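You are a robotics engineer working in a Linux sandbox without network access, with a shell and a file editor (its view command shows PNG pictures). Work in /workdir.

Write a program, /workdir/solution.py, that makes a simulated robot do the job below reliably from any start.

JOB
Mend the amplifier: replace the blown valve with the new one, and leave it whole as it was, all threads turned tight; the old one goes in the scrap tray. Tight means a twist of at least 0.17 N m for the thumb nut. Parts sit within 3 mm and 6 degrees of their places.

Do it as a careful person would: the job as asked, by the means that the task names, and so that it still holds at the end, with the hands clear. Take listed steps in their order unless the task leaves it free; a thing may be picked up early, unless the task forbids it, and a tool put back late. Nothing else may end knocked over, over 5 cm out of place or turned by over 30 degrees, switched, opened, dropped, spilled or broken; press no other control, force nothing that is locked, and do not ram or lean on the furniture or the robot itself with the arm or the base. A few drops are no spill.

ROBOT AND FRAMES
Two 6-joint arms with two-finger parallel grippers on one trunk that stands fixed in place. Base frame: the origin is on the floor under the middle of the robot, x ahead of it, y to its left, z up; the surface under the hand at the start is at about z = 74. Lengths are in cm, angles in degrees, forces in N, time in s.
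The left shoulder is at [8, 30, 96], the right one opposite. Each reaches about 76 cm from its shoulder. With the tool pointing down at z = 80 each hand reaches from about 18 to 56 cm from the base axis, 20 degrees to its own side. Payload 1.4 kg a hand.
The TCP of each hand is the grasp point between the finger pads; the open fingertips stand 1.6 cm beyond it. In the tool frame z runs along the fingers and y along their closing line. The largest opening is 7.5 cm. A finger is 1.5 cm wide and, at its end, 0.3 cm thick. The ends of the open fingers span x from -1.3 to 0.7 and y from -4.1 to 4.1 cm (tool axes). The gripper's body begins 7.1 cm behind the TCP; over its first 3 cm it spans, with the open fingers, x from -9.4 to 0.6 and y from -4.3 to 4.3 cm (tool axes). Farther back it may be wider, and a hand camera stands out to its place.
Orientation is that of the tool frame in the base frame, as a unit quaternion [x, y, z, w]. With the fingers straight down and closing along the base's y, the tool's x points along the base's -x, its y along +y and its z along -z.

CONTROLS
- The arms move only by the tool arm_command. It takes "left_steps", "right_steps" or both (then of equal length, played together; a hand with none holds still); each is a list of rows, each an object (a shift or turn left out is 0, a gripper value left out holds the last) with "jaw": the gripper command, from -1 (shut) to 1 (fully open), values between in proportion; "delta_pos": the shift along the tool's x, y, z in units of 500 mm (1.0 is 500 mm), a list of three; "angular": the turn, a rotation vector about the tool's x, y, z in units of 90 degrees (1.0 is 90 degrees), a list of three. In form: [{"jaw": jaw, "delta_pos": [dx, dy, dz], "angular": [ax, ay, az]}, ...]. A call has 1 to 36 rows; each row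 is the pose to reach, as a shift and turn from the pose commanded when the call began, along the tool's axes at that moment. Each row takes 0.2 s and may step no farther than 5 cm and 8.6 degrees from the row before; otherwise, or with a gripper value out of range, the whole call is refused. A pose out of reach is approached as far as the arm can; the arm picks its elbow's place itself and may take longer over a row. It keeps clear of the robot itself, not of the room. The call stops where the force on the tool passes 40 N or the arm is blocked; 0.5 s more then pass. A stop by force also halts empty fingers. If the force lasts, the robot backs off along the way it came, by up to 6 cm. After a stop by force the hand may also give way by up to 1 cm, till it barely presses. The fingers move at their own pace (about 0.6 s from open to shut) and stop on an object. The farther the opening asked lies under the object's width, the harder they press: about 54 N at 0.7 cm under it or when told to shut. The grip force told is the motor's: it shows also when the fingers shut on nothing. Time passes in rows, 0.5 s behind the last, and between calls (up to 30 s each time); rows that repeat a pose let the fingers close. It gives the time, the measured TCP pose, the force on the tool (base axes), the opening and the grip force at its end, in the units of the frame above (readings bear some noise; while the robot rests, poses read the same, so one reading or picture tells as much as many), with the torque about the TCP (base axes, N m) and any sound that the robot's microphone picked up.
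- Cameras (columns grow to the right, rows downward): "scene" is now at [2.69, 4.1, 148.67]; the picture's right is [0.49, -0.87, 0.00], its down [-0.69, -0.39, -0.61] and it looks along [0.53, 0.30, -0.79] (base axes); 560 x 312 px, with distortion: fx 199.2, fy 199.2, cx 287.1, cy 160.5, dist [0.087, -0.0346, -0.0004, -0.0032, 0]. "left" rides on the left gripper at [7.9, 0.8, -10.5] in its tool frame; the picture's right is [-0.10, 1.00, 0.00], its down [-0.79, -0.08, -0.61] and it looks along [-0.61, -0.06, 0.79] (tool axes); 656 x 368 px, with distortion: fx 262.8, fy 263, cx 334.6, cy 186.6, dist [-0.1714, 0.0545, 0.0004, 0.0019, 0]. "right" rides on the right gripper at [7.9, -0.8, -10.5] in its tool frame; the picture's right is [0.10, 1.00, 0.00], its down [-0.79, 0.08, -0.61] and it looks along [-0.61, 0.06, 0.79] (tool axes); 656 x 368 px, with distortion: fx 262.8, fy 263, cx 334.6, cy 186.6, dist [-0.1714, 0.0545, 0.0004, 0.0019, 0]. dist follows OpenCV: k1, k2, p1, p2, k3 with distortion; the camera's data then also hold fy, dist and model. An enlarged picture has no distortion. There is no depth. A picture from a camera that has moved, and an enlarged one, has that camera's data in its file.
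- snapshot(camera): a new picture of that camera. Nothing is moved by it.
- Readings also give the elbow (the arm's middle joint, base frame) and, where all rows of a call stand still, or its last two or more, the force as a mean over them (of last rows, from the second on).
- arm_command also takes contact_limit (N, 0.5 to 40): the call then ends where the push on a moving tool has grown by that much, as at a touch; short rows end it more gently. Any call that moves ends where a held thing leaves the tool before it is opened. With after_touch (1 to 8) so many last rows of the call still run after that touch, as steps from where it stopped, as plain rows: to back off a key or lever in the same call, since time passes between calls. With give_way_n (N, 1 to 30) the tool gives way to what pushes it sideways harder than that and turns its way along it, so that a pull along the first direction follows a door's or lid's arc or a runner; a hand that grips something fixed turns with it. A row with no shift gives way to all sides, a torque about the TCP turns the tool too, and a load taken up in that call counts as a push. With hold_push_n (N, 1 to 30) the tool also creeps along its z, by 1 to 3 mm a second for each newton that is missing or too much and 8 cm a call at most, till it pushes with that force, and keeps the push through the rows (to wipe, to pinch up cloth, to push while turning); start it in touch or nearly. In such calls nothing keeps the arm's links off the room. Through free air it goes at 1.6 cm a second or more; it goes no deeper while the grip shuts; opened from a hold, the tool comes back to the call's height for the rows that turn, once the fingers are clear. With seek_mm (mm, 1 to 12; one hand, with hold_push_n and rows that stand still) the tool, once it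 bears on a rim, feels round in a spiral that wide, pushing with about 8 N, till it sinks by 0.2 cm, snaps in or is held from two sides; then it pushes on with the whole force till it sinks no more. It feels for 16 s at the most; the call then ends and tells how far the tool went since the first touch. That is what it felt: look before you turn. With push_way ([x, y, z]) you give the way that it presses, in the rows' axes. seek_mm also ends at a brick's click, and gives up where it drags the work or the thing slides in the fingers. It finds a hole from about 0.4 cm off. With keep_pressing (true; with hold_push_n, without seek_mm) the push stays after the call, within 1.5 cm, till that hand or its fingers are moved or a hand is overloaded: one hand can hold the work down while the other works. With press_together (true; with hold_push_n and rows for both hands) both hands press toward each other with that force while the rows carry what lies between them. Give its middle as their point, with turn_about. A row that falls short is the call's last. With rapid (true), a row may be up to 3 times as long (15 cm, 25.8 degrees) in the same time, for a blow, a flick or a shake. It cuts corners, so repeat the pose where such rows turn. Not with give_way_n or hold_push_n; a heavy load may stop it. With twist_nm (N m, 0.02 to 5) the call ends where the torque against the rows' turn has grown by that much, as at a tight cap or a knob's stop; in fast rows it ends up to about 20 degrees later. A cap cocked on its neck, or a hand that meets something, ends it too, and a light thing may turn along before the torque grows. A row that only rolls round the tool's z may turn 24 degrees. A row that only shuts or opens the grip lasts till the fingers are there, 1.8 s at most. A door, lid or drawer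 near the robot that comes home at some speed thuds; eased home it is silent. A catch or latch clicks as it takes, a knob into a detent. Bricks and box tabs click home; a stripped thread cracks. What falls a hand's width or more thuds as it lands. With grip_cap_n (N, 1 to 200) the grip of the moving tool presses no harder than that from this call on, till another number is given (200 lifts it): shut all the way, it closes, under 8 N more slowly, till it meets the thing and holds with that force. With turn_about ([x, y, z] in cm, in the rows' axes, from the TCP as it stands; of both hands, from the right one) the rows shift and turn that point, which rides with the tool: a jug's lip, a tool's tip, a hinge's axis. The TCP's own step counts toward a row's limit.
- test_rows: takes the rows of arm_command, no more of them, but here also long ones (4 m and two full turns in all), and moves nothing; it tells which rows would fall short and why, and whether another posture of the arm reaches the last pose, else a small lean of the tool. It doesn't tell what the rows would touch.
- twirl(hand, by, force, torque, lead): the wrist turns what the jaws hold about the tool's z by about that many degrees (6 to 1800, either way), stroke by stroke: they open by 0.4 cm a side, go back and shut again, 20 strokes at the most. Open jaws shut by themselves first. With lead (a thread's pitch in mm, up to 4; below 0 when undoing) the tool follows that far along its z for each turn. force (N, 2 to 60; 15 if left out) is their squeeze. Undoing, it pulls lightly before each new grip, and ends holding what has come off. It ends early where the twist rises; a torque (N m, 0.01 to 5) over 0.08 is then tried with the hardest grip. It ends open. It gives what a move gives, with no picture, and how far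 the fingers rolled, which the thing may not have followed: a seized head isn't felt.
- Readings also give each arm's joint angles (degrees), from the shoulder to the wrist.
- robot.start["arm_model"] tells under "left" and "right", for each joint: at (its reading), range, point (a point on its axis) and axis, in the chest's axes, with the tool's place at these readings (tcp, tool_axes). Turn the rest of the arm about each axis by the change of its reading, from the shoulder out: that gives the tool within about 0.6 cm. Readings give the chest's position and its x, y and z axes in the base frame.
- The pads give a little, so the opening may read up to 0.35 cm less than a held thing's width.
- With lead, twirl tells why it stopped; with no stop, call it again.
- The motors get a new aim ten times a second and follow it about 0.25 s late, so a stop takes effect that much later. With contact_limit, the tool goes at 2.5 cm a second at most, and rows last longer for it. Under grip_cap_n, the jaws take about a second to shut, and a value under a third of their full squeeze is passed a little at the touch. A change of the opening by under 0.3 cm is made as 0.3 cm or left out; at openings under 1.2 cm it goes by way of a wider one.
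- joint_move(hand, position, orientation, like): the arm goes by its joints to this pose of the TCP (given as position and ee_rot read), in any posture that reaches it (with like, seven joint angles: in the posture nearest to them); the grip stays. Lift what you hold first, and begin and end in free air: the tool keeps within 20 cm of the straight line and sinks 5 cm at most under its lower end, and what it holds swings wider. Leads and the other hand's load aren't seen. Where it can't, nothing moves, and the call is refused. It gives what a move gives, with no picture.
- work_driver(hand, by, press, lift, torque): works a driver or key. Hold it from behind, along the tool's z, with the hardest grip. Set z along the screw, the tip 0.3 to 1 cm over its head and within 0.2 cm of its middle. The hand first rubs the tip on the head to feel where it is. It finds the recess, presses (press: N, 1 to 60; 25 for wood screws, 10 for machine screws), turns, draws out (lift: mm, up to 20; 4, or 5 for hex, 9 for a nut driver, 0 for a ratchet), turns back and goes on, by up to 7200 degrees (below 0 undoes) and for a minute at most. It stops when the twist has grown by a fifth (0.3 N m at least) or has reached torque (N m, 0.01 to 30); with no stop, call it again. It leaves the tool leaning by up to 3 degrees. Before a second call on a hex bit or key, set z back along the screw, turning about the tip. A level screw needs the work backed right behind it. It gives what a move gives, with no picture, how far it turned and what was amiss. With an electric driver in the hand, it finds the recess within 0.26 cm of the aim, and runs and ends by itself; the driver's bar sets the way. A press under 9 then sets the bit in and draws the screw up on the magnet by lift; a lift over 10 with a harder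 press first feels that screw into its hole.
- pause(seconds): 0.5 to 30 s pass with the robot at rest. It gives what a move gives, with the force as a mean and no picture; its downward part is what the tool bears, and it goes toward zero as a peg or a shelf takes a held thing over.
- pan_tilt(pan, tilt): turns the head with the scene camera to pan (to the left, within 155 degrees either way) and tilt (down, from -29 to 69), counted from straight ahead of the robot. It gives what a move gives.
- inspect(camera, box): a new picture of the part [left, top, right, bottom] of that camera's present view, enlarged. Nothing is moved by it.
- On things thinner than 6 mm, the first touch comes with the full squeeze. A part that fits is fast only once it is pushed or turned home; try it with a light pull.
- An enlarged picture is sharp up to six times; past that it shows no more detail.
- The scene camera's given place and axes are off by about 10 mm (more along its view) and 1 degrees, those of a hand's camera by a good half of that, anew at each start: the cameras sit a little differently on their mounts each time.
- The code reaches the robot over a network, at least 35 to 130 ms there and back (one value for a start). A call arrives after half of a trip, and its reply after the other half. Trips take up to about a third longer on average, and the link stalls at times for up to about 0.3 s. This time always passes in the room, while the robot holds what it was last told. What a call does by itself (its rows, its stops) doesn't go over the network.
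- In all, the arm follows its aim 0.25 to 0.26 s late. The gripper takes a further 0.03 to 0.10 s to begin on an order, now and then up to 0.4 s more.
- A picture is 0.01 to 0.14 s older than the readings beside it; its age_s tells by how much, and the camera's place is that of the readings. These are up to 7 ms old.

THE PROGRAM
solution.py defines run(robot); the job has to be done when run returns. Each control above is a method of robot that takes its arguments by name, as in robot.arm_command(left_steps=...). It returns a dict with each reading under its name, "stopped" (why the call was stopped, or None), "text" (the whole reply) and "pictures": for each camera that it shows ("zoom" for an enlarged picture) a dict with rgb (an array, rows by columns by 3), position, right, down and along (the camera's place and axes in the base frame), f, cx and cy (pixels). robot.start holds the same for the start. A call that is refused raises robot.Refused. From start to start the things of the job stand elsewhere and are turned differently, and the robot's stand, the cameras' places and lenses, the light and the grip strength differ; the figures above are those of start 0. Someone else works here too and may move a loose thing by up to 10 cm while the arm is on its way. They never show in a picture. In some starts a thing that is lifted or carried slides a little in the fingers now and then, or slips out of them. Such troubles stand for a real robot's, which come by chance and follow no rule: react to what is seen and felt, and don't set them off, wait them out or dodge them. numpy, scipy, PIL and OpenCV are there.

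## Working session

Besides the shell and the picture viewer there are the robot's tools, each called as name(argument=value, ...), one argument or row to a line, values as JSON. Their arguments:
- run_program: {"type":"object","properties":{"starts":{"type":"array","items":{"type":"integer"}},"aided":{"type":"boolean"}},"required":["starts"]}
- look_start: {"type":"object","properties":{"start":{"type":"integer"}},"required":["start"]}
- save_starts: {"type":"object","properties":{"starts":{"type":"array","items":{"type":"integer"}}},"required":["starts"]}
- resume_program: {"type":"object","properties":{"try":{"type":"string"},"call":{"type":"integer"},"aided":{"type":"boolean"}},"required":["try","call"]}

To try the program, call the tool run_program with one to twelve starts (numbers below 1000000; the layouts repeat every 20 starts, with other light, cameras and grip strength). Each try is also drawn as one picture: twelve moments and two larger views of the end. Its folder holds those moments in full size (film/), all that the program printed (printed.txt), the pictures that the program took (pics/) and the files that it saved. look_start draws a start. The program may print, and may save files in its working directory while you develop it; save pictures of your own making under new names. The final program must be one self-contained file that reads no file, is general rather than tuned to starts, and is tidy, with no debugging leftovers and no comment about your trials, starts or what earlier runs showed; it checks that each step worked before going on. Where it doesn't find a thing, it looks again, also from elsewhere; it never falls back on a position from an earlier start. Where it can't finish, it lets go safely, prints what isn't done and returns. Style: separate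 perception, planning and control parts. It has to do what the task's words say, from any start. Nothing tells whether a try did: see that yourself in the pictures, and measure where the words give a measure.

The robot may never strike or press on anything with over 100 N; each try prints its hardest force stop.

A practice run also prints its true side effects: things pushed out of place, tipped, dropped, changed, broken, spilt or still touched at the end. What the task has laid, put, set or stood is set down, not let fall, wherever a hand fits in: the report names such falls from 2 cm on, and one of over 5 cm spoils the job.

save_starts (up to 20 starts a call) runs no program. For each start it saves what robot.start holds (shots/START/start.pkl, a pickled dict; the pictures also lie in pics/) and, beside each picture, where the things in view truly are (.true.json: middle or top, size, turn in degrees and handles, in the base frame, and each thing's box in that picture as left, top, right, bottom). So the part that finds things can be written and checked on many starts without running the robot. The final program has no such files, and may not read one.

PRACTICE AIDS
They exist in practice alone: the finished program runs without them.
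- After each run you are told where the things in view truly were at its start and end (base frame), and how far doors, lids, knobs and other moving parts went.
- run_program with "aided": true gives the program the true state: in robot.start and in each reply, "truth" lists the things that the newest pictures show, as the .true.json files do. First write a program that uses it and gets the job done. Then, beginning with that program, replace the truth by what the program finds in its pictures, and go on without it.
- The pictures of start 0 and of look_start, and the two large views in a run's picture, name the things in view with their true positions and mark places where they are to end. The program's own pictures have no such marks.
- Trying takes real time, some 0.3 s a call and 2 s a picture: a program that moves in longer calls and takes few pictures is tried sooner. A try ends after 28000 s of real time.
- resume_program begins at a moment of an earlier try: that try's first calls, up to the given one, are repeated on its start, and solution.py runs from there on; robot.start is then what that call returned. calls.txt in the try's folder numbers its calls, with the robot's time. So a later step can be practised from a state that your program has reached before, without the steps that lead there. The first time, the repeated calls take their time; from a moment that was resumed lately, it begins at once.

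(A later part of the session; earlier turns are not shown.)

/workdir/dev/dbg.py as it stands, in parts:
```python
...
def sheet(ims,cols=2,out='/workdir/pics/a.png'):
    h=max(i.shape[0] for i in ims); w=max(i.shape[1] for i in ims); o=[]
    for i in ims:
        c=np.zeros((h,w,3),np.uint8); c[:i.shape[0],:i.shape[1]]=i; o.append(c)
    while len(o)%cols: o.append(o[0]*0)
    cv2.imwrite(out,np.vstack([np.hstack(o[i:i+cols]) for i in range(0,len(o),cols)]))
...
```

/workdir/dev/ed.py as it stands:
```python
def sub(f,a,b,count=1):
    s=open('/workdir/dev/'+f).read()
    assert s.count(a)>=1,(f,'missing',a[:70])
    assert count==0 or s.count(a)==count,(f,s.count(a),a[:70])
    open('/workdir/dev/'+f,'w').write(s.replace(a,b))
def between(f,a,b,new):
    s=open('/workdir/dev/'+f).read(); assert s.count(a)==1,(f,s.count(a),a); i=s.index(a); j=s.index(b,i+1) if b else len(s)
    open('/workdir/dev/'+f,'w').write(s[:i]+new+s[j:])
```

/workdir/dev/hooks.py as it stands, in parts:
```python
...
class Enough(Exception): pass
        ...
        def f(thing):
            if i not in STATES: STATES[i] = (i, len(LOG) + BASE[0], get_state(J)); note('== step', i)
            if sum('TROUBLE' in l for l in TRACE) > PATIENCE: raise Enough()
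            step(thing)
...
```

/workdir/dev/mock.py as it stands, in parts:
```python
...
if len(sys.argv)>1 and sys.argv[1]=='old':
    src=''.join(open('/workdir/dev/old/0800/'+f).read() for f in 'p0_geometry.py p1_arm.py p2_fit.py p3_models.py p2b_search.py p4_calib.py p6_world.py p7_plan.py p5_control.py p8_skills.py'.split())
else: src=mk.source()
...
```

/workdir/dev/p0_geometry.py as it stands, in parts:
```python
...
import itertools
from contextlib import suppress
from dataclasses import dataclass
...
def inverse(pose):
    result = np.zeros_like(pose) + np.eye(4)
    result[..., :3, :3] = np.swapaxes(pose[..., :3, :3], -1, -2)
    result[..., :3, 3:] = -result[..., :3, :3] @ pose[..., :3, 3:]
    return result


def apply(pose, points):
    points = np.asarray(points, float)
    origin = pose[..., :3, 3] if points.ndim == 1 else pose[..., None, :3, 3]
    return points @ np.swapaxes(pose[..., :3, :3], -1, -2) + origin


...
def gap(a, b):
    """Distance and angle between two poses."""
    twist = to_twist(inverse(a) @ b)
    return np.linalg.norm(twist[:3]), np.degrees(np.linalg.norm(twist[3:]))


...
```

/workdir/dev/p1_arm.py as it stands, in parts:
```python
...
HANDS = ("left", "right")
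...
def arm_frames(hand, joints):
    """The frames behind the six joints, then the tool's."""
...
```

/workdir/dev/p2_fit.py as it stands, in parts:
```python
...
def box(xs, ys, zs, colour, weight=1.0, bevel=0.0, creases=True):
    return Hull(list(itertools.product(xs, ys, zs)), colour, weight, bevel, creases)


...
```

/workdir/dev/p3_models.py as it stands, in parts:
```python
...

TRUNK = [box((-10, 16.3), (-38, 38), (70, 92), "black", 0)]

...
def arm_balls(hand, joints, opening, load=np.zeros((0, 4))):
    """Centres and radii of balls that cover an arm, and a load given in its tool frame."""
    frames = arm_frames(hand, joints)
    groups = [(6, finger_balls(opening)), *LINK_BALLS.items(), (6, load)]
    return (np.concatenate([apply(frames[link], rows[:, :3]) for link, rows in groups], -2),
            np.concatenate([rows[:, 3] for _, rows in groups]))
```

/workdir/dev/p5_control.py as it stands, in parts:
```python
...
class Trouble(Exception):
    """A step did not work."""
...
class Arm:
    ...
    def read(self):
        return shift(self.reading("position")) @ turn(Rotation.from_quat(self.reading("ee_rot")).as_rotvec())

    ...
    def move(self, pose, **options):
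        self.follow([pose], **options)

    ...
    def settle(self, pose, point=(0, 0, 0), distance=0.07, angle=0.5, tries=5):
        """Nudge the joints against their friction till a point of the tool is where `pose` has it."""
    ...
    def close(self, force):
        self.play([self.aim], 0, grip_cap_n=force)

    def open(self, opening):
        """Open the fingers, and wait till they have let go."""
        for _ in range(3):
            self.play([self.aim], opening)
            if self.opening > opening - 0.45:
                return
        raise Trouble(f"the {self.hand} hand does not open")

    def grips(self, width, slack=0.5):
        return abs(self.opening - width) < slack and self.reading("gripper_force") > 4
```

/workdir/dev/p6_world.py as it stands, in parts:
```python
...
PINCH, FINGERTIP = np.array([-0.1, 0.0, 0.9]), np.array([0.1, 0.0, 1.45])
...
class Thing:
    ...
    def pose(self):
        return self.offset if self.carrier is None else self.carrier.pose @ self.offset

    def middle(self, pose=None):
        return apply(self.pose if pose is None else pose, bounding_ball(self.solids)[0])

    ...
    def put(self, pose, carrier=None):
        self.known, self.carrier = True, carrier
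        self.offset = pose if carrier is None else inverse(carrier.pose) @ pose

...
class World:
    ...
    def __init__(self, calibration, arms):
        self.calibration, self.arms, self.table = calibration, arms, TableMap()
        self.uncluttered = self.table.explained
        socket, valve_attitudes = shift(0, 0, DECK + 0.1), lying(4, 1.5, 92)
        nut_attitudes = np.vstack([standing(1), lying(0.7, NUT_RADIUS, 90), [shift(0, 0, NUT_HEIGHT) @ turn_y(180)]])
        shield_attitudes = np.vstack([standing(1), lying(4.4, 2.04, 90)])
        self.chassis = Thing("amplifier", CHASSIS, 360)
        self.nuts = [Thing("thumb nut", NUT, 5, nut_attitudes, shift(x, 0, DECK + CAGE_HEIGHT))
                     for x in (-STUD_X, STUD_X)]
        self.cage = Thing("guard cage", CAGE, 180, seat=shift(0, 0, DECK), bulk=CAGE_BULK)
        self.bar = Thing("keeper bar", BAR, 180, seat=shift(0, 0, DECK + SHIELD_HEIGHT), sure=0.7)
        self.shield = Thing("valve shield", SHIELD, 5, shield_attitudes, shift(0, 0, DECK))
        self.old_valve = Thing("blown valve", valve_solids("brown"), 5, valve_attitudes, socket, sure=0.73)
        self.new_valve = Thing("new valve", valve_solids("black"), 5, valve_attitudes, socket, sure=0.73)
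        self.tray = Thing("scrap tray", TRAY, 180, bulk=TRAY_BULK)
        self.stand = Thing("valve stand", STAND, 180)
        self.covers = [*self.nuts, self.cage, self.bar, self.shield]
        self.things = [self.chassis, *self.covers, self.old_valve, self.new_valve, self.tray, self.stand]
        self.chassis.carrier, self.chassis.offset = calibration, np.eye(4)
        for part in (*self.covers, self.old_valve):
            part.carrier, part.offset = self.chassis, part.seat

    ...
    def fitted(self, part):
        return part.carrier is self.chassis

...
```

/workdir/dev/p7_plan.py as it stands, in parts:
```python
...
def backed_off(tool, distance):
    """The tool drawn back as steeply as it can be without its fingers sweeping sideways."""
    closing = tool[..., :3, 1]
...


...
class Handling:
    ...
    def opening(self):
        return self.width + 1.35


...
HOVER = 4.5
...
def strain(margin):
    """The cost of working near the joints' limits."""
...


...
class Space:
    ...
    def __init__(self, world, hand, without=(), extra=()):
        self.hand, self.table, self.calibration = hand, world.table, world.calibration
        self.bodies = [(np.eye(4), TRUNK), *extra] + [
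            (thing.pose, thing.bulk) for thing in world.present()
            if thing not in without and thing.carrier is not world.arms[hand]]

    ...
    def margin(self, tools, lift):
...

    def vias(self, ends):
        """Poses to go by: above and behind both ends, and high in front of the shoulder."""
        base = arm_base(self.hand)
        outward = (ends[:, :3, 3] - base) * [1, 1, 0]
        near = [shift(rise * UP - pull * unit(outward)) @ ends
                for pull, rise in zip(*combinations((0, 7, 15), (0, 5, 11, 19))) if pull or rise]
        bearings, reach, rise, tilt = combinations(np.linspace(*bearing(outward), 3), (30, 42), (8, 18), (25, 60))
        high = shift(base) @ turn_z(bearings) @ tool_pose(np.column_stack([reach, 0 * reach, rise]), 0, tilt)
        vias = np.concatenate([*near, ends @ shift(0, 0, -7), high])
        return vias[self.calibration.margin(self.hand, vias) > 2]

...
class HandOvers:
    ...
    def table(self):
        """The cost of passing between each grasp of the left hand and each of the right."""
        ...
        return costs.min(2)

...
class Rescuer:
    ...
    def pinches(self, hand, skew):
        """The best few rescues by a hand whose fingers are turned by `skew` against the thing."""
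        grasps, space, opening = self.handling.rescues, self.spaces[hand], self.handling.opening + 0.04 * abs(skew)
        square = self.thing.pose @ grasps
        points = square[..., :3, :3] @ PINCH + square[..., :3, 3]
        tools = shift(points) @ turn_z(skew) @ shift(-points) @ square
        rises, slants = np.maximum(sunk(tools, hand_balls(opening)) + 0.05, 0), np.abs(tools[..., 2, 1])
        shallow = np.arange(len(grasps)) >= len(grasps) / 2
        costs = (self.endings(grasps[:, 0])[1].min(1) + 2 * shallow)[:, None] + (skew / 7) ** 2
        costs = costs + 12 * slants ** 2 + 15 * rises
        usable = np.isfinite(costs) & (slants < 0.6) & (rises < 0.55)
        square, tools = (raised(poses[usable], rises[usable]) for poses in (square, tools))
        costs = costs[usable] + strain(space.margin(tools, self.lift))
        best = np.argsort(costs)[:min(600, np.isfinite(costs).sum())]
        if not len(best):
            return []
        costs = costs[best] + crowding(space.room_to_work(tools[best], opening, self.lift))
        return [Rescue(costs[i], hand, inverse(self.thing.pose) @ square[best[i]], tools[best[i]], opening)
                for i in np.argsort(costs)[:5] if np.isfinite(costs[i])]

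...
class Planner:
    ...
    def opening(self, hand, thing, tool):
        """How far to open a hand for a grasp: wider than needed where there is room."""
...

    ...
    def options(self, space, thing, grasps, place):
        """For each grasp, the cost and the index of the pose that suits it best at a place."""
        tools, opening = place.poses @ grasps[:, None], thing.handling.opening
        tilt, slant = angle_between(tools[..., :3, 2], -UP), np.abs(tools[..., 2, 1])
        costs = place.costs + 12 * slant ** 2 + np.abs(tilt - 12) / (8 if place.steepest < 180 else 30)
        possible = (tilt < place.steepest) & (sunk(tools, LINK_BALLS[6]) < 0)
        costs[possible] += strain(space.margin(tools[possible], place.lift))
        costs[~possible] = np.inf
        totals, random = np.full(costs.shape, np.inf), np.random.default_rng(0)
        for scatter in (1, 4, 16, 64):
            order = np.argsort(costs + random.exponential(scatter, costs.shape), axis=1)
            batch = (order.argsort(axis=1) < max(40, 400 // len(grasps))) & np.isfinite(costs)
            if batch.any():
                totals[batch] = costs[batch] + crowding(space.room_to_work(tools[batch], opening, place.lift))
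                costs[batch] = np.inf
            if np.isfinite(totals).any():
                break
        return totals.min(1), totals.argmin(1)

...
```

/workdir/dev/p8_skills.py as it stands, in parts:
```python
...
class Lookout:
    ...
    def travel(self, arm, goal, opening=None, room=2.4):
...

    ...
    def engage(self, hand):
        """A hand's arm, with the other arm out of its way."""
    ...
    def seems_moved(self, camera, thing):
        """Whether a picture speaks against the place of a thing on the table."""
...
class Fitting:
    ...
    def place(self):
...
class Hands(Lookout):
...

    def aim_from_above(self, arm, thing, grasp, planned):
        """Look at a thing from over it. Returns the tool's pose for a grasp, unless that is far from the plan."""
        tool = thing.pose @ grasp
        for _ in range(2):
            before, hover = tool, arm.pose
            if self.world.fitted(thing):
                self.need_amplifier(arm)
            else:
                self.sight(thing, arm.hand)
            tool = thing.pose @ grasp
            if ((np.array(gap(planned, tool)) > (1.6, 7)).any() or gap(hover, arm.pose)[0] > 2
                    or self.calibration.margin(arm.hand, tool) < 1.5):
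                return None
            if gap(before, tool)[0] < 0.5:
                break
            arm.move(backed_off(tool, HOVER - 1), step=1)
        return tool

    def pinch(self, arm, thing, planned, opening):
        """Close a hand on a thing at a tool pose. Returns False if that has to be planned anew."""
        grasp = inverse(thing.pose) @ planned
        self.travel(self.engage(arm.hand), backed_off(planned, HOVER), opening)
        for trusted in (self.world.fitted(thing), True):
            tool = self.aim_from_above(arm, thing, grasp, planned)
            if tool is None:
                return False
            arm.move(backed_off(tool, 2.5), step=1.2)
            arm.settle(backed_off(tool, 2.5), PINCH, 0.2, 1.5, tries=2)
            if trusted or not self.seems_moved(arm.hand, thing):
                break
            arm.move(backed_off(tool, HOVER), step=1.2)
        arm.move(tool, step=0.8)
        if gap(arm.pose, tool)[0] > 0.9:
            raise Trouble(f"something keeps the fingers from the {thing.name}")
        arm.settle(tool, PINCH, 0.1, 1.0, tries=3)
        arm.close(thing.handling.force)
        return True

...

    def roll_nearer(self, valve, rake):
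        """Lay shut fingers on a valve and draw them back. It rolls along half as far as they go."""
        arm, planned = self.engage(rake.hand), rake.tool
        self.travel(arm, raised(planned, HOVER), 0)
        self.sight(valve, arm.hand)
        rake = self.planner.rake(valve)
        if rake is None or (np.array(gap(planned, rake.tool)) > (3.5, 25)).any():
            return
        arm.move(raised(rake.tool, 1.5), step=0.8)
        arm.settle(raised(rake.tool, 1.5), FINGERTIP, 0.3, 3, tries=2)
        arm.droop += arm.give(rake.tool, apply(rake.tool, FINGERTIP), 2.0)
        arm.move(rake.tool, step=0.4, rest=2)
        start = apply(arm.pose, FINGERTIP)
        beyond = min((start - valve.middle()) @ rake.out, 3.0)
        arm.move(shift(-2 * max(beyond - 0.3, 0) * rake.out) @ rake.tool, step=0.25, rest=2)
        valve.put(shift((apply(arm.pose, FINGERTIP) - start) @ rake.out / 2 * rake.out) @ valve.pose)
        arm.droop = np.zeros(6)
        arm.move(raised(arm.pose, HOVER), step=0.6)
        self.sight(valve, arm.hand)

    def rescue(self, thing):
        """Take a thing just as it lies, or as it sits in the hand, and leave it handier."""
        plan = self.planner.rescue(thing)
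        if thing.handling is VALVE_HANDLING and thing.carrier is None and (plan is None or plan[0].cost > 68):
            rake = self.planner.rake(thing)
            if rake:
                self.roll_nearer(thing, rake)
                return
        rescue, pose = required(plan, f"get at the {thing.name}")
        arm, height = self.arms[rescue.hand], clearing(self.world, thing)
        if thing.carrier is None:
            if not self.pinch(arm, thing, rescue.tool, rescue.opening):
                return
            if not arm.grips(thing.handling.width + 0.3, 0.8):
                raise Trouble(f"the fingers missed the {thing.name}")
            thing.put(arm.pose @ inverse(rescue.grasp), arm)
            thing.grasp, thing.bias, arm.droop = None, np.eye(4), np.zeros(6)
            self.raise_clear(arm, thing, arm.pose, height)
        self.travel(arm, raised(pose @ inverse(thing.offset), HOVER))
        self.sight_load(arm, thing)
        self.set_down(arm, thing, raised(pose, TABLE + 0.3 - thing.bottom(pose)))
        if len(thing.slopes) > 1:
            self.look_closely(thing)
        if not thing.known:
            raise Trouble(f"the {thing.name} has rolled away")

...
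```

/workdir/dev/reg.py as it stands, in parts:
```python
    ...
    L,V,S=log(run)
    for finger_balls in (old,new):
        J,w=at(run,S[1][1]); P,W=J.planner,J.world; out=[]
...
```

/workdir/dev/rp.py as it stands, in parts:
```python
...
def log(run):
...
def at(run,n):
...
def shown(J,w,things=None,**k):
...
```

```bash
cd /workdir/dev; grep -n "TROUBLE" -B9 -A22 /workdir/runs/045_start184/trace.txt | cut -c1-170; cat > t.py <<'E'
exec(open('/workdir/dev/rp.py').read())
import re
run='045_start184'
L,V,S=log(run)
n0=int([l for l in open('/workdir/runs/%s/trace.txt'%run) if 'TROUBLE' in l][0].split()[0])
for i in list(range(n0-10,n0+1)):
    n,k,r=L[i]
    for h in HANDS:
        if h+'_steps' in k: print(i+1,h,r[h+'_position'],r[h+'_contact_force'],r[h+'_torque'],r[h+'_width'],r[h+'_joint angles'],len(k[h+'_steps']),np.round(np.array(k[h+'_steps'][-1]['delta_pos'])*50,2),[t['centre'] for t in r.get('truth',[]) if t['name']=='thumb nut'])
J,w=at(run,n0); a=shown(J,w,scale=1); nut=min(J.world.nuts,key=lambda t:np.linalg.norm(t.middle()-w.pose[:3,3])); print(apply(inverse(J.arms[w.camera].pose),nut.middle()))
J,w=at('041_start169',451); b=shown(J,w,scale=1); nut=min(J.world.nuts,key=lambda t:np.linalg.norm(t.middle()-w.pose[:3,3])); print(apply(inverse(J.arms[w.camera].pose),nut.middle()))
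sheet([a,b],2)
E
OMP_NUM_THREADS=1 python3 t.py
```

```text
530- 688  972.3       travel(right, @[ 28.7 -16.4  80.4], 3.75) -> None  
531- 690  973.4         fit_resting(view690, thumb nut, @[ 29.1 -16.8  74. ], 0.60, 4) -> fit 0.97/234  
532- 690  973.4       sight(thumb nut, right) ->  thumb nut at [ 29.26 -17.11  74.64] err [0.56 0.49 0.04] tilt 0.3/0 
533- 691  974.3       !! OUT OF REACH arm can: row 1 (row 1: the arm would meet the robot's body; short by 0.9 cm and 0.0 degrees)
534- 692  975.1       !! OUT OF REACH arm can: row 1 (row 1: the arm would meet the robot's body; short by 2.3 cm and 1.0 degrees)
535- 693  975.9       !! OUT OF REACH arm can: row 1 (row 1: the arm would meet the robot's body; short by 2.3 cm and 1.0 degrees)
536- 695  976.9         fit_resting(view695, thumb nut, @[ 29.3 -17.1  74. ], 0.60, 4) -> fit 0.97/237  
537- 695  976.9       seems_moved(right, thumb nut) -> False thumb nut at [ 29.26 -17.11  74.64] err [0.56 0.49 0.04] tilt 0.3/0 
538- 696  977.9       !! OUT OF REACH arm can: row 1 (row 1: the arm would meet the robot's body; short by 0.8 cm and 0.0 degrees)
539: 696  977.9       !! TROUBLE something keeps the fingers from the thumb nut
540- 696  977.9 recover(thumb nut)
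541- 696  977.9   back_off()
542- 700  985.8     travel(right, @[ 23.2 -54.6 102. ]) -> None  
543- 700  985.8   survey((amplifier), ())
544- 704  986.9       learn scene fit 0.92/543 surprise 1.3
545- 704  986.9     observe_amplifier(view704) -> True  
546- 707  988.4 fit_nut(thumb nut)
547- 707  988.4   bring(thumb nut, ., r5)
548- 707  988.4     transfer(thumb nut, .) -> r5 cost 1.7  
549- 707  988.4     grasp(thumb nut, r5, @[ 29.3 -17.1  74. ])
550- 708  994.6       travel(right, @[ 29.2 -17.7  80.4], 3.75) -> None  
551- 710  995.7         fit_resting(view710, thumb nut, @[ 29.3 -17.1  74. ], 0.60, 4) -> fit 0.96/236  
552- 710  995.7       sight(thumb nut, right) ->  thumb nut at [ 29.1  -16.77  74.57] err [ 0.4   0.83 -0.03] tilt 0.6/0 
553- 714  998.9         fit_resting(view714, thumb nut, @[ 29.1 -16.8  73.9], 0.60, 4) -> fit 0.92/267  
554- 714  998.9       seems_moved(right, thumb nut) -> False thumb nut at [ 29.1  -16.77  74.57] err [ 0.4   0.83 -0.03] tilt 0.6/0 
555- 716 1001.8       close 30 width 2.37 grip 26.7
556- 716 1001.8       -> True thumb nut at [ 29.1  -16.77  74.57] err [ 0.5   0.83 -0.13] tilt 0.6/0 
557- 716 1001.8     lift(right, thumb nut)
558- 718 1004.2       raise_clear thumb nut 4.5 lags [0.41 0.42]
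559- 718 1004.2       ->  thumb nut at [ 28.87 -16.92  78.65] err [0.47 0.78 0.05] tilt 1.1/1 
560- 718 1004.2     transfer(thumb nut, .) -> r5 cost 4.7  
561- 718 1004.2   strokes(thumb nut, r5) -> (r5,150,245)  
687 right [40.03, -10.59, 95.79] [4.1, 2.2, -1.2] [0.09, -0.13, 0.01] 3.8 [30.2, 31.2, 0.0, 69.0, 73.9, 86.8, -17.0] 4 [-0.52 -0.   -4.45] [[28.7, -17.6, 74.6], [39.8, -9.7, 90.6]]
688 right [28.49, -17.63, 80.6] [0.3, 1.5, 2.3] [-0.01, 0.08, -0.05] 3.8 [41.2, 12.8, 0.0, 134.8, 33.7, 123.4, 84.2] 24 [15.05  3.44 14.31] [[28.7, -17.6, 74.6], [39.8, -9.7, 90.6]]
691 right [28.44, -17.58, 80.62] [0.7, -0.3, 1.3] [0.01, 0.02, -0.03] 3.8 [41.3, 12.8, 0.0, 134.7, 33.8, 123.4, 84.2] 3 [ 1.21 -0.05  2.22] [[28.7, -17.6, 74.6], [39.8, -9.7, 90.6]]
692 right [28.44, -17.59, 80.61] [-1.0, 0.0, 1.1] [-0.02, 0.02, -0.01] 3.8 [41.3, 12.8, 0.0, 134.7, 33.8, 123.4, 84.2] 1 [ 1.04 -0.04  2.05] [[28.7, -17.6, 74.6], [39.8, -9.7, 90.6]]
693 right [28.44, -17.59, 80.61] [0.9, 0.7, 1.3] [-0.05, 0.08, -0.04] 3.8 [41.3, 12.8, 0.0, 134.8, 33.8, 123.4, 84.2] 1 [ 1.04 -0.03  2.04] [[28.7, -17.6, 74.6], [39.8, -9.7, 90.6]]
696 right [28.43, -17.59, 80.61] [-0.4, -0.4, 0.9] [0.01, 0.08, 0.0] 3.8 [41.3, 12.8, 0.0, 134.8, 33.8, 123.4, 84.2] 6 [2.4  0.18 4.12] [[28.7, -17.6, 74.6], [39.8, -9.7, 90.6]]
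[ 2.8  -0.26  5.68]
[ 0.71 -0.13  3.79]
```

```bash
cd /workdir/dev; grep -n "def gap" -A8 p0_geometry.py; grep -l "meet the robot" /workdir/runs/0[34]*/trace.txt; cat > t.py <<'E'
exec(open('/workdir/dev/rp.py').read())
J,w=at('045_start184',695); a=J.arms['right']; print(a.joints,a.true_joints)
c,r=arm_balls('right',a.joints,3.75); i=(c[:,0]-r+100*(c[:,2]>106)).argsort()[:8]; print(np.c_[c[i],r[i],c[i,0]-r[i],i],len(c))
print([f[:3,3] for f in arm_frames('right',a.joints)])
E
OMP_NUM_THREADS=1 python3 t.py; OMP_NUM_THREADS=1 python3 body.py | cut -c1-110
```

```text
123:def gap(a, b):
124-    """Distance and angle between two poses."""
125-    twist = to_twist(inverse(a) @ b)
126-    return np.linalg.norm(twist[:3]), np.degrees(np.linalg.norm(twist[3:]))
127-
128-
129-def adjoint(pose):
130-    """Matrix that carries small twists out of the frame `pose`."""
131-    rotation = pose[:3, :3]
/workdir/runs/045_start184/trace.txt
[ 41.3  12.8 134.8  33.8 -33.4  84.2] [ 42.47  13.16 134.35  31.02 -34.2   87.35]
[[ 19.1   -8.13  85.4    2.2   16.9   83.  ]
 [ 20.72  -9.55  86.67   1.    19.72  82.  ]
 [ 21.99 -10.64  87.76   1.    20.99  81.  ]
 [ 25.56 -12.81 104.27   4.3   21.26  54.  ]
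 [ 25.13 -12.56  97.6    3.4   21.73  70.  ]
 [ 24.   -16.65  88.56   2.    22.    65.  ]
 [ 23.26 -11.74  88.86   1.    22.26  80.  ]
 [ 24.52 -18.06  86.38   1.8   22.72  38.  ]] 84
[array([  6., -30.,  96.]), array([  7.5 , -28.68,  96.  ]), array([ 11.9 , -24.82, 121.74]), array([ 25.56, -12.81, 104.27]), array([ 25.43, -12.93,  96.88]), array([ 25.43, -12.93,  96.88]), array([ 28.43, -17.62,  80.6 ])]
4728 94
124    2    2    2    4    1    0    1    2    1   -1    3    1    4    .    .    .    .
120   -2    1    1    0    2    0    0   -1   -1   -1   -2   -0    5    5    .    .    .
116   -1    1    1    1    1    1   -0   -1   -1   -1  -13  -10   -3    1   16    .    .
112   22   11    9    5    0    1    0    1   -1   -1  -12  -11   -8  -10    1   10    .
108   -0    1    1   -4   -1   -1    1    2    1   -1   -4   -6   -9  -14  -14   15    .
104   25   -6   -6   -3   -0   -7    2   -3    0   -4   -4  -12  -14   -3   -9   13    .
100   23   13    3   -3   -8   -7   -3   -3   -0   -2  -10   -9  -15  -10   14   14   14
96   16   13   -1  -10   -9   -7   -4   -3    1   -3   -1   -6   -7   -7   19   17   15
92   16   12   -5  -11  -10   -7   -5    3    2   -1   -1   -2   -6   -4   17   18    .
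88   21   14   -6   -4    1    2    9    9    8    3    3   -3   -3    1   19   18   29
84   20   17   18   17   17   17   18   17   16   18   18   17   16   19   18   19   21
80   21   17   16   17   18   16   17   17   19   21   18   16   17   20   19   20    .
76    .   23   17   17   19   21   19   18   25   26   19   16   32   26   24   21    .
     -32  -28  -24  -20  -16  -12   -8   -4    0    4    8   12   16   20   24   28   32
r [ 97.1  16.8 122.2 -17.2  22.8   8.4] 5 [-10.8  15.1  91.5] 0.33 -11.1
r [ 55.1  10.1 124.8  47.8   0.5  38.6] 83 [  9.4 -11.   96.8] 2.2 7.2
r [ 37.1  48.3 121.9  64.  -22.5  53.5] 83 [ 12.7 -15.5  87.2] 2.2 10.5
r [ 39.7  -5.3 135.1  70.   27.2  -5. ] 5 [  6.6 -14.9  92.5] 0.33 6.2
r [ 38.3  34.5 126.9  78.8 -23.7  -3. ] 46 [ 13.8 -23.8 107.5] 4.5 9.3
r [ 96.4  18.5 122.8 -11.8  14.7  87.1] 83 [-11.9   5.3  99.3] 2.2 -14.1
r [ 94.6 -13.3 146.2  -1.1 -10.9 -39.2] 45 [-1.6  1.9 96.2] 1.0 -2.6
r [ 50.8  36.9 104.5  71.9   3.8  43.2] 46 [ 12.6 -21.9 107.2] 4.5 8.1
r [ 98.4  16.9  95.6  66.5 -31.   47.1] 83 [ -3.1  -4.9 100.4] 2.2 -5.3
r [ 67.1  12.1 118.6  58.3  16.6  17.4] 83 [  7.5 -13.1 101.1] 2.2 5.3
r [ 50.2  37.8  99.1  75.9  18.3 -49.8] 46 [ 12.8 -21.9 107.1] 4.5 8.3
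r [ 80.8  -4.8 137.9  65.7 -25.8  24.8] 83 [  4.4 -23.7  99.9] 2.2 2.2
r [53.  43.5 90.  79.  17.  64.4] 46 [ 13.  -20.7 106.2] 4.5 8.5
r [ 64.8  36.5 103.3  79.4  -7.8 -40.4] 46 [ 10.4 -20.6 107.2] 4.5 5.9
r [ 74.2   7.3 129.9  11.1 -14.3   8.1] 83 [11.7 -8.3 90.5] 2.2 9.5
r [ 29.    7.  134.8  62.9  22.8 -68.9] 5 [ 12.6 -21.7  86.1] 0.33 12.2
r [ 74.1  20.4 103.8  55.7 -14.9   2.5] 41 [12.2  1.1 92.8] 1.8 10.4
r [ 64.   28.8  98.5  75.7  23.  -44.4] 45 [ 9.9  2.9 95.8] 1.0 8.9
r [ 72.3  61.2  70.1   1.2  18.7 -21.9] 46 [ 10.3 -16.4 102.7] 4.5 5.8
r [ 35.1  29.  120.7  77.   23.2 -55.8] 5 [ 11.5 -19.6  88.5] 0.33 11.1
r [ 68.1  36.5  98.4  11.3 -21.7  39.6] 46 [  9.9 -20.4 107.3] 4.5 5.4
r [ 55.8  11.2 130.3  20.2  15.4   7.5] 83 [ 14.  -12.8  91. ] 2.2 11.8
r [ 49.5  42.3 101.1  67.9   9.    7.6] 46 [ 13.4 -21.3 106.4] 4.5 8.9
r [47.1 42.8 97.3 82.3  9.5 34.2] 46 [ 13.8 -21.6 106.3] 4.5 9.3
r [ 75.1  13.7 120.5  20.6 -10.5 -19.9] 39 [12.2  8.3 92. ] 1.8 10.4
r [ 52.7 -16.8 143.2  75.  -24.6 -74.2] 45 [  9.3 -24.4  94.7] 1.0 8.3
r [ 49.7  44.2 113.5  62.5  -0.2 -51. ] 46 [ 13.6 -21.  106. ] 4.5 9.1
r [ 42.7  27.2 151.3  23.3 -44.7 -63.3] 39 [ 16.6 -25.9  79.5] 1.8 14.8
r [ 52.7  44.7 120.8  47.6 -12.7 -47.7] 46 [ 13.2 -20.6 105.9] 4.5 8.7
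r [ 40.5  44.1 121.7  70.7 -24.9  61.8] 83 [ 11.9 -14.3  88.4] 2.2 9.7
r [ 50.   11.5 132.5  24.2  17.8 -24. ] 41 [16.8 -6.9 88.4] 1.8 15.0
r [ 64.3   9.3 120.1  58.2  17.9 -14.6] 41 [ 9.  -6.8 95.7] 1.8 7.2
r [64.9 61.1 76.3  0.6 40.2 85.8] 46 [ 12.  -17.1 102.8] 4.5 7.5
r [ 25.7  13.9 133.4  66.6  -7.5  56.8] 83 [ 13.3 -15.4  96.5] 2.2 11.1
r [ 64.4   0.7 131.8  59.3 -27.5  51.5] 83 [  5.8 -15.4  95.5] 2.2 3.6
r [71.9 45.4 70.  46.9  5.2 56.8] 46 [  9.7 -18.6 105.8] 4.5 5.2
r [ 56.5  -4.5 138.6  77.6  -1.1 -76.5] 45 [  6.  -20.2  96.2] 1.0 5.0
r [ 26.5  25.9 121.3  63.4  13.7  63.5] 2 [ 16.2 -17.4  84.5] 0.33 15.9
r [ 58.6  39.2  96.5  74.9  26.9 -35.6] 46 [ 11.7 -20.7 106.9] 4.5 7.2
r [ 55.9  22.3 127.9  49.4 -25.2  20.4] 83 [ 12.  -18.   92.9] 2.2 9.8
```

```bash
cd /workdir/dev; cat > t2.py <<'E'
from ed import *
sub('p3_models.py','box((-10, 16.3), (-38, 38)','box((-10, 17.2), (-38, 38)')
sub('p7_plan.py','''        self.hand, self.table, self.calibration = hand, world.table, world.calibration
''','''        self.hand, self.table, self.calibration, self.snags = hand, world.table, world.calibration, world.snags
''')
sub('p7_plan.py','''    def vias(self, ends):''','''    def wariness(self, tools):
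        """The cost of trying again where a grasp has gone wrong."""
        return sum(12.0 * ((np.linalg.norm((tools - snag)[..., :3, 3], axis=-1) < 2.5)
                           & ((tools * snag)[..., :3, :3].sum((-2, -1)) > 2.8)) for snag in self.snags)

    def vias(self, ends):''')
sub('p7_plan.py','''        costs = costs[usable] + strain(space.margin(tools, self.lift))
''','''        costs = costs[usable] + strain(space.margin(tools, self.lift)) + space.wariness(tools)
''')
sub('p7_plan.py','''        costs[possible] += strain(space.margin(tools[possible], place.lift))
''','''        costs[possible] += strain(space.margin(tools[possible], place.lift)) + space.wariness(tools[possible])
''')
sub('p6_world.py','''        self.uncluttered = self.table.explained
        socket''','''        self.uncluttered, self.snags = self.table.explained, []
        socket''')
between('p8_skills.py','    def pinch(self, arm, thing, planned, opening):','    def roll_nearer','''    def pinch(self, arm, thing, planned, opening, askew=0.0):
        """Close a hand on a thing at a tool pose. Returns False if that has to be planned anew.

        The thing may be wider than usual between the fingers by twice `askew`.
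        """
        grasp = inverse(thing.pose) @ planned
        with self.noting_snag(planned):
            self.travel(self.engage(arm.hand), backed_off(planned, HOVER), opening)
        for trusted in (self.world.fitted(thing), True):
            tool = self.aim_from_above(arm, thing, grasp, planned)
            if tool is None:
                return False
            with self.noting_snag(tool):
                arm.move(backed_off(tool, 2.5), step=1.2)
                arm.settle(backed_off(tool, 2.5), PINCH, 0.2, 1.5, tries=2)
            if trusted or not self.seems_moved(arm.hand, thing):
                break
            arm.move(backed_off(tool, HOVER), step=1.2)
        with self.noting_snag(tool):
            arm.move(tool, step=0.8)
            if gap(arm.pose, tool)[0] > 0.9:
                raise Trouble(f"something keeps the fingers from the {thing.name}")
            arm.settle(tool, PINCH, 0.1, 1.0, tries=3)
            arm.close(thing.handling.force)
            if not arm.grips(thing.handling.width + askew, 0.5 + askew):
                raise Trouble(f"the fingers missed the {thing.name}")
        return True

    def grasp(self, thing, hold, pose):
        """Take hold of a thing, at a pose that differs from its own by a spin at most."""
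        arm, tool = self.arms[hold.hand], pose @ thing.handling.grasps[hold.grasp]
        thing.put(pose, thing.carrier)
        if not self.pinch(arm, thing, tool, self.planner.opening(arm.hand, thing, tool)):
            return False
        thing.grasp = hold.grasp
        return True

''')
sub('p8_skills.py','''    def aim_from_above(self''','''    @contextmanager
    def noting_snag(self, tool):
        """If a trouble comes up, let later plans avoid a tool pose."""
        try:
            yield
        except Trouble:
            self.world.snags.append(tool)
            raise

    def aim_from_above(self''')
sub('p8_skills.py','''            if not self.pinch(arm, thing, rescue.tool, rescue.opening):
                return
            if not arm.grips(thing.handling.width + 0.3, 0.8):
                raise Trouble(f"the fingers missed the {thing.name}")
''','''            if not self.pinch(arm, thing, rescue.tool, rescue.opening, askew=0.3):
                return
''')
sub('p0_geometry.py','from contextlib import suppress','from contextlib import contextmanager, suppress')
E
python3 t2.py; sed -n 1,32p p0_geometry.py; sed -i 's/for finger_balls in (old,new):/for TRUNK in ([box((-10, 16.3), (-38, 38), (70, 92), "black", 0)],[box((-10, 17.2), (-38, 38), (70, 92), "black", 0)]):/' reg.py; (OMP_NUM_THREADS=1 python3 reg.py 040_start13{0,5} 042_start17{0,5} > r1.txt 2>&1 &  OMP_NUM_THREADS=1 python3 reg.py 041_start1{44,64} 045_start18{3,4} > r2.txt 2>&1; wait); cat r1.txt r2.txt
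```

```text
import copy
import itertools
from contextlib import contextmanager, suppress
from dataclasses import dataclass
from functools import cached_property

import cv2
import numpy as np
from scipy import ndimage
from scipy.sparse.csgraph import dijkstra
from scipy.spatial import ConvexHull
from scipy.spatial.distance import cdist
from scipy.spatial.transform import Rotation

# =============================================================================
# Geometry. Lengths are in cm, angles in degrees unless a name says otherwise.
# A pose is a 4 x 4 matrix, or a stack of them; a twist is [shift, rotation vector in radians].
# =============================================================================

UP = np.array([0.0, 0.0, 1.0])


def unit(v):
    v = np.asarray(v, float)
    return v / np.maximum(np.linalg.norm(v, axis=-1, keepdims=True), 1e-12)


def wrap(angle, period=360.0):
    return (angle + period / 2) % period - period / 2


def bearing(v):
130 160 215 r14/3 r21/7 r31/1 r8/8 r9/9 r31/1 r21/10 r14/3 r1/6 r2/6
130 160 215 r14/3 r21/7 r31/1 r8/8 r9/9 r31/1 r21/10 r14/3 r1/6 r2/6
135 115 210 r0/6 r19/6 r31/1 r1/8 r4>l31>r0/35 r31/1 r19/10 r0/6 r1/6 r3/7
135 115 210 r0/6 r19/6 r31/1 r1/8 r4>l31>r0/35 r31/1 r19/10 r0/6 r1/6 r3/7
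170 155 215 r14/4 r19/6 r31/1 r8/8 r9/11 r31/1 r19/10 r14/4 r1/6 r2/6
170 155 215 r14/4 r19/6 r31/1 r8/8 r9/11 r31/1 r19/10 r14/4 r1/6 r2/6
175 120 210 r0/6 r19/6 r31/1 r1/8 r4/17 r31/1 r19/9 r0/6 r1/6 r3/7
175 120 210 r0/6 r19/6 r31/1 r1/8 r4/17 r31/1 r19/9 r0/6 r1/6 r3/7
144 95 210 r15/4 r20/6 r41/3 r1/10 r38>l1/28 r44/3 r20/10 r15/4 r1/6 r5/8
144 95 210 r15/4 r20/6 r41/3 r1/10 r38>l1/28 r44/3 r20/10 r15/4 r1/6 r5/8
164 95 205 r15/5 r20/6 r41/3 r1/10 r36>l2/23 r44/3 r20/10 r15/5 r1/6 r5/8
164 95 205 r15/5 r20/6 r41/3 r1/10 r36>l2/23 r44/3 r20/10 r15/5 r1/6 r5/8
183 215 165 l15/5 l7/6 l7/2 r1/8 r30>l0/23 l10/1 l7/10 l15/5 l1/6 l1/6
183 215 165 l15/5 l7/6 l7/2 r1/8 r30>l0/23 l10/1 l7/10 l15/5 l1/6 l1/6
184 95 205 r15/5 r20/7 r41/3 r1/10 r38>l1/29 r44/3 r20/10 r15/5 r1/6 r5/8
184 95 205 r15/5 r20/7 r41/3 r1/10 r38>l1/29 r44/3 r20/10 r15/5 r1/6 r5/8
```

```bash
cd /workdir/dev; cat > t2.py <<'E'
from ed import *
between('p8_skills.py','    @contextmanager','    def aim_from_above(self','')
sub('p0_geometry.py','from contextlib import contextmanager, suppress','from contextlib import suppress')
between('p8_skills.py','    def pinch(self, arm, thing, planned, opening, askew','    def grasp(self, thing','''    def reach_round(self, arm, thing, planned, opening):
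        """Put open fingers round a thing at a tool pose. Returns False if that has to be planned anew."""
        grasp = inverse(thing.pose) @ planned
        self.travel(self.engage(arm.hand), backed_off(planned, HOVER), opening)
        for trusted in (self.world.fitted(thing), True):
            tool = self.aim_from_above(arm, thing, grasp, planned)
            if tool is None:
                return False
            arm.move(backed_off(tool, 2.5), step=1.2)
            arm.settle(backed_off(tool, 2.5), PINCH, 0.2, 1.5, tries=2)
            if trusted or not self.seems_moved(arm.hand, thing):
                break
            arm.move(backed_off(tool, HOVER), step=1.2)
        arm.move(tool, step=0.8)
        if gap(arm.pose, tool)[0] > 0.9:
            raise Trouble(f"something keeps the fingers from the {thing.name}")
        arm.settle(tool, PINCH, 0.1, 1.0, tries=3)
        return True

    def pinch(self, arm, thing, tool, opening, askew=0.0):
        """Reach round a thing and grip it. It may be wider than usual between the fingers by twice `askew`."""
        try:
            if not self.reach_round(arm, thing, tool, opening):
                return False
            arm.close(thing.handling.force)
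            if not arm.grips(thing.handling.width + askew, 0.5 + askew):
                raise Trouble(f"the fingers missed the {thing.name}")
        except Trouble:
            self.world.snags.append(tool)
            raise
        return True

''')
E
python3 t2.py; cat x_fall.py x_drop.py; grep -n "TROUBLE" -B6 -A30 /workdir/runs/045_start185/trace.txt | cut -c1-160 | head -60
```

```text
# experiment: open the hand once at a random moment while each big part is carried, then photograph it
_PLAY = Arm.play; FALL = dict(rows=None, done=set(), rng=None)
def _play(self, aims, opening=None, **k):
    W = JOB[0].world; thing = W.load(self)
    if FALL['rng'] is None and thing: FALL['rng'] = np.random.default_rng(int(W.chassis.pose[0, 3] * 1000))
    key = (thing.name if thing else None, bool(W.new_valve.carrier is W.chassis))
    if thing is None or thing in W.nuts or key in FALL['done'] or key[0] not in FALL_PARTS or opening is not None: return _PLAY(self, aims, opening, **k)
    if FALL['rows'] is None: FALL['rows'] = int(FALL['rng'].integers(4, 12 + thing.handling.lift * 0.8 + 10))
    if FALL['rows'] >= len(aims): FALL['rows'] -= len(aims); return _PLAY(self, aims, opening, **k)
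    n = FALL['rows']; FALL['rows'] = None; FALL['done'].add(key)
    if n: _PLAY(self, aims[:n], None, **k)
    note('== DROP', versus(thing))
    _PLAY(self, [self.aim] * 2, min(7.5, self.opening + 1.0)); self.rig.call('pause', seconds=2); _PLAY(self, [self.aim], 0)
    thing.lose()
    J = JOB[0]
    if PHOTO:
        J.back_off(); J.rig.overview(0.0); ts = truth_of(thing.name); note('== LIES', ts)
        if ts:
            c = np.array(ts[0]['centre']); J.rig.picture('scene', c + np.array([[-12, -12, -5], [12, 12, 8], [-12, 12, 8], [12, -12, -5]]))
            for hand in J.hand_views(c, (25, 31, 38), 4.5, 2): J.rig.picture(hand); note('== LIES', truth_of(thing.name))
    raise Trouble('dropped')
Arm.play = _play
FALL_PARTS = ('guard cage', 'keeper bar', 'valve shield', 'blown valve'); PHOTO = True
_attempt = Repair.attempt
def _att(self, step):
    step.vital = False
    ok = _attempt(self, step); note('== RESULT', step.label, ok)
    if not ok and step.thing is not None and self.world.fitted(step.thing): raise Enough()
    return ok
Repair.attempt = _att
_outlooks = Repair.outlooks
Repair.outlooks = lambda self: itertools.islice(_outlooks(self), 3)
Repair.stand_up = lambda self, part: None
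def _exp(self, nut):
    self.unscrew(nut); rng = np.random.default_rng(int(self.world.chassis.pose[0, 3] * 10))
    for k in range(4):
        arm = nut.carrier; self.planner.allot_spots(); pose = self.planner.spots[self.world.cage]
        if k < 3:
            cands = [raised(pose, (6, 9, 14)[k]) @ turn_z(a) @ turn_y(b) @ inverse(nut.offset) for a in range(0, 360, 15) for b in ((35, -35, 30, -30) if k % 2 == 0 else (15, -15))]
        else:
            d = unit(pose[:3, 3] - nut.seat[:3, 3] - self.world.chassis.pose[:3, 3]) * [1, 1, 0]
            cands = [shift(unit(d) * r + 4 * UP) @ self.world.chassis.pose @ nut.seat @ turn_z(a) @ turn_y(b) @ inverse(nut.offset) for a in range(0, 360, 15) for b in (10, -10) for r in (3, 5, 7)]
        cands = [c for c in cands if self.calibration.margin(arm.hand, c) > 8 and Space(self.world, arm.hand).room(c[None], 5)[0] > 1.5]
        self.travel(arm, cands[rng.integers(len(cands))]); arm.open(5); note('== DROP', k)
        self.rig.call('pause', seconds=2)
        for attempt in range(4):
            try:
                self.recover(nut); note('found', versus(nut)); self.bring(nut, lambda: self.planner.seat(nut)); self.sight_load(nut.carrier, nut); note('== GOT', k); break
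            except Trouble: pass
        else: raise Enough()
    raise Enough()
Repair.take_off = _exp
279- 322  496.0         fit_resting(view322, new valve, @[75.2  1.6 75.9], 0.60, 4) -> fit 0.95/189  
280- 322  496.0       sight(new valve, left) ->  new valve at [71.64  3.48 75.86] err [0.74 0.48 0.36] tilt 92.5/92 
281- 327  499.7         fit_resting(view327, new valve, @[75.2  1.6 76. ], 0.60, 4) -> fit 0.95/196  
282- 327  499.7       seems_moved(left, new valve) -> False new valve at [71.64  3.48 75.86] err [0.74 0.48 0.36] tilt 92.5/92 
283- 330  503.7       close 25 width 2.81 grip 24.2
284- 333  506.8       !! stopped: stopped in row 1 (left hand): the held thing left the tool; the commanded pose is now the measured one
285: 333  506.8       !! TROUBLE the left arm was stopped (stopped in row 1 (left hand): the held thing left the tool; the commanded pose is now the measured on
286- 333  506.8       raise_clear new valve 4.5 lags [1.05 1.34]
287- 333  506.8 recover(new valve)
288- 333  506.8   back_off()
289- 338  517.4     travel(left, @[ 23.2  54.6 102. ]) -> None  
290- 342  519.3   find_on_seat(scene, new valve) ->  new valve at [71.09  3.63 78.14] err [1.69 3.63 2.54] tilt 91.0/92 
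291- 342  519.3   survey((amplifier), (new valve))
292- 346  520.5       learn scene fit 0.96/494 surprise 0.8
293- 346  520.5     observe_amplifier(view346) -> True  
294- 346  520.5       find_on_seat(scene, new valve) ->  new valve at [71.09  3.63 78.14] err [1.69 3.63 2.54] tilt 91.0/92 
295- 347  520.5         fit_resting(view347, new valve, @[72.9 -0.2 75.6], 0.80, 8) -> fit 0.93/55  
296- 347  520.5         fit_resting(view347, new valve, @[70.7  0.5 75.6], 0.80, 8) -> fit 0.62/42  
297- 347  520.5       find_near(scene, new valve, @[73.1 -0.1 75.6]) ->  new valve at [69.73  0.74 75.55] err [ 0.33  0.74 -0.05] tilt 92.0/92 
298- 347  520.5     find_in(view345, new valve) ->  new valve at [69.73  0.74 75.55] err [ 0.33  0.74 -0.05] tilt 92.0/92 cpu 2.3
299- 350  524.4 fit_part(new valve)
300- 350  524.4   bring(new valve, ., None)
301- 350  524.4     transfer(new valve, .) -> None  
302- 350  524.4     rescue(new valve)
303- 350  524.4       rescue(new valve) -> (left cost 72 open 5.3 pinch [-0.25  0.05  4.33] tilt 54,@[60.9 50.7 75.8])  
304- 351  532.9       travel(left, @[68.   0.4 80.6], 5.31) -> None  
305- 353  534.0         fit_resting(view353, new valve, @[73.5 -0.6 75.7], 0.60, 4) -> fit 0.90/188  
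306- 353  534.0       sight(new valve, left) ->  new valve at [69.85  0.71 75.86] err [0.45 0.71 0.26] tilt 92.3/92 
307- 356  536.3         fit_resting(view356, new valve, @[73.6 -0.7 76. ], 0.60, 4) -> fit 0.95/234  
308- 356  536.3       seems_moved(left, new valve) -> False new valve at [69.85  0.71 75.86] err [0.45 0.71 0.26] tilt 92.3/92 
309- 361  542.3       close 25 width 2.81 grip 23.6
310- 364  545.6       raise_clear new valve 4.5 lags [1.3  1.34]
311- 366  559.2       travel(left, @[56.  52.  81.1]) -> None  
312- 368  560.2         fit_gripped(view368, new valve, 0.25, 2.50) -> fit 0.85/76  
313- 368  560.2       sight_load(left, new valve) ->  new valve at [56.45 51.56 80.17] err [-1.15  1.16 -0.03] tilt 89.1/89 
314- 368  560.2       set_down(left, new valve, @[60.9 50.7 75.8])
315- 374  567.9         release(left, new valve) ->  new valve at [57.21 51.85 75.48] err [-1.09  0.95 -0.12] tilt 90.2/92 
--
420- 498  739.1       travel(left, @[49.1 39.1 80.3], 3.10) -> None  
421- 500  740.2         fit_resting(view500, keeper bar, @[49.1 38.9 74. ], 0.60, 4) -> fit 0.35/47  
422- 502  741.5           find_on_seat(left, keeper bar) ->  keeper bar at [49.08 38.93 74.41] err [-3.12 -6.27  0.01] tilt 0.1/0 
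423- 504  743.8           find_near(left, keeper bar, @[51.4 36.8 74. ]) ->  keeper bar at [49.08 38.93 74.41] err [-3.12 -6.27  0.01] tilt 0.1/0 
424- 506  745.0           find_near(left, keeper bar, @[50.8 45.7 74. ]) ->  keeper bar at [49.08 38.93 74.41] err [-3.12 -6.27  0.01] tilt 0.1/0 
425- 506  745.0         find_in(view502, keeper bar) ->  keeper bar at [49.08 38.93 74.41] err [-3.12 -6.27  0.01] tilt 0.1/0 
426: 506  745.0         !! TROUBLE the keeper bar is not where it was
427- 506  745.0 recover(keeper bar)
428- 506  745.0   back_off()
429- 509  750.5     travel(left, @[ 23.2  54.6 102. ]) -> None  
430- 513  752.4   find_on_seat(scene, keeper bar) ->  keeper bar at [49.08 38.93 74.41] err [-3.12 -6.27  0.01] tilt 0.1/0 
431- 513  752.4   survey((amplifier), (keeper bar))
432- 517  753.6       learn scene fit 0.96/538 surprise 0.3
433- 517  753.6     observe_amplifier(view517) -> True  
434- 517  753.6       find_on_seat(scene, keeper bar) ->  keeper bar at [49.08 38.93 74.41] err [-3.12 -6.27  0.01] tilt 0.1/0 
435- 518  753.6         fit_resting(view518, keeper bar, @[51.8 46.  74. ], 0.80, 8) -> fit 0.98/137  
436- 518  753.6       find_near(scene, keeper bar, @[51.8 45.4 74. ]) ->  keeper bar at [51.83 45.77 74.35] err [-0.37  0.57 -0.05] tilt 0.1/0 
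437- 518  753.6     find_in(view516, keeper bar) ->  keeper bar at [51.83 45.77 74.35] err [-0.37  0.57 -0.05] tilt 0.1/0 
438- 521  756.1 fit_part(keeper bar)
439- 521  756.1   bring(keeper bar, ., l13)
440- 521  756.1     transfer(keeper bar, .) -> l15 cost 11.6  
441- 521  756.1     grasp(keeper bar, l15, @[51.8 45.8 74. ])
```

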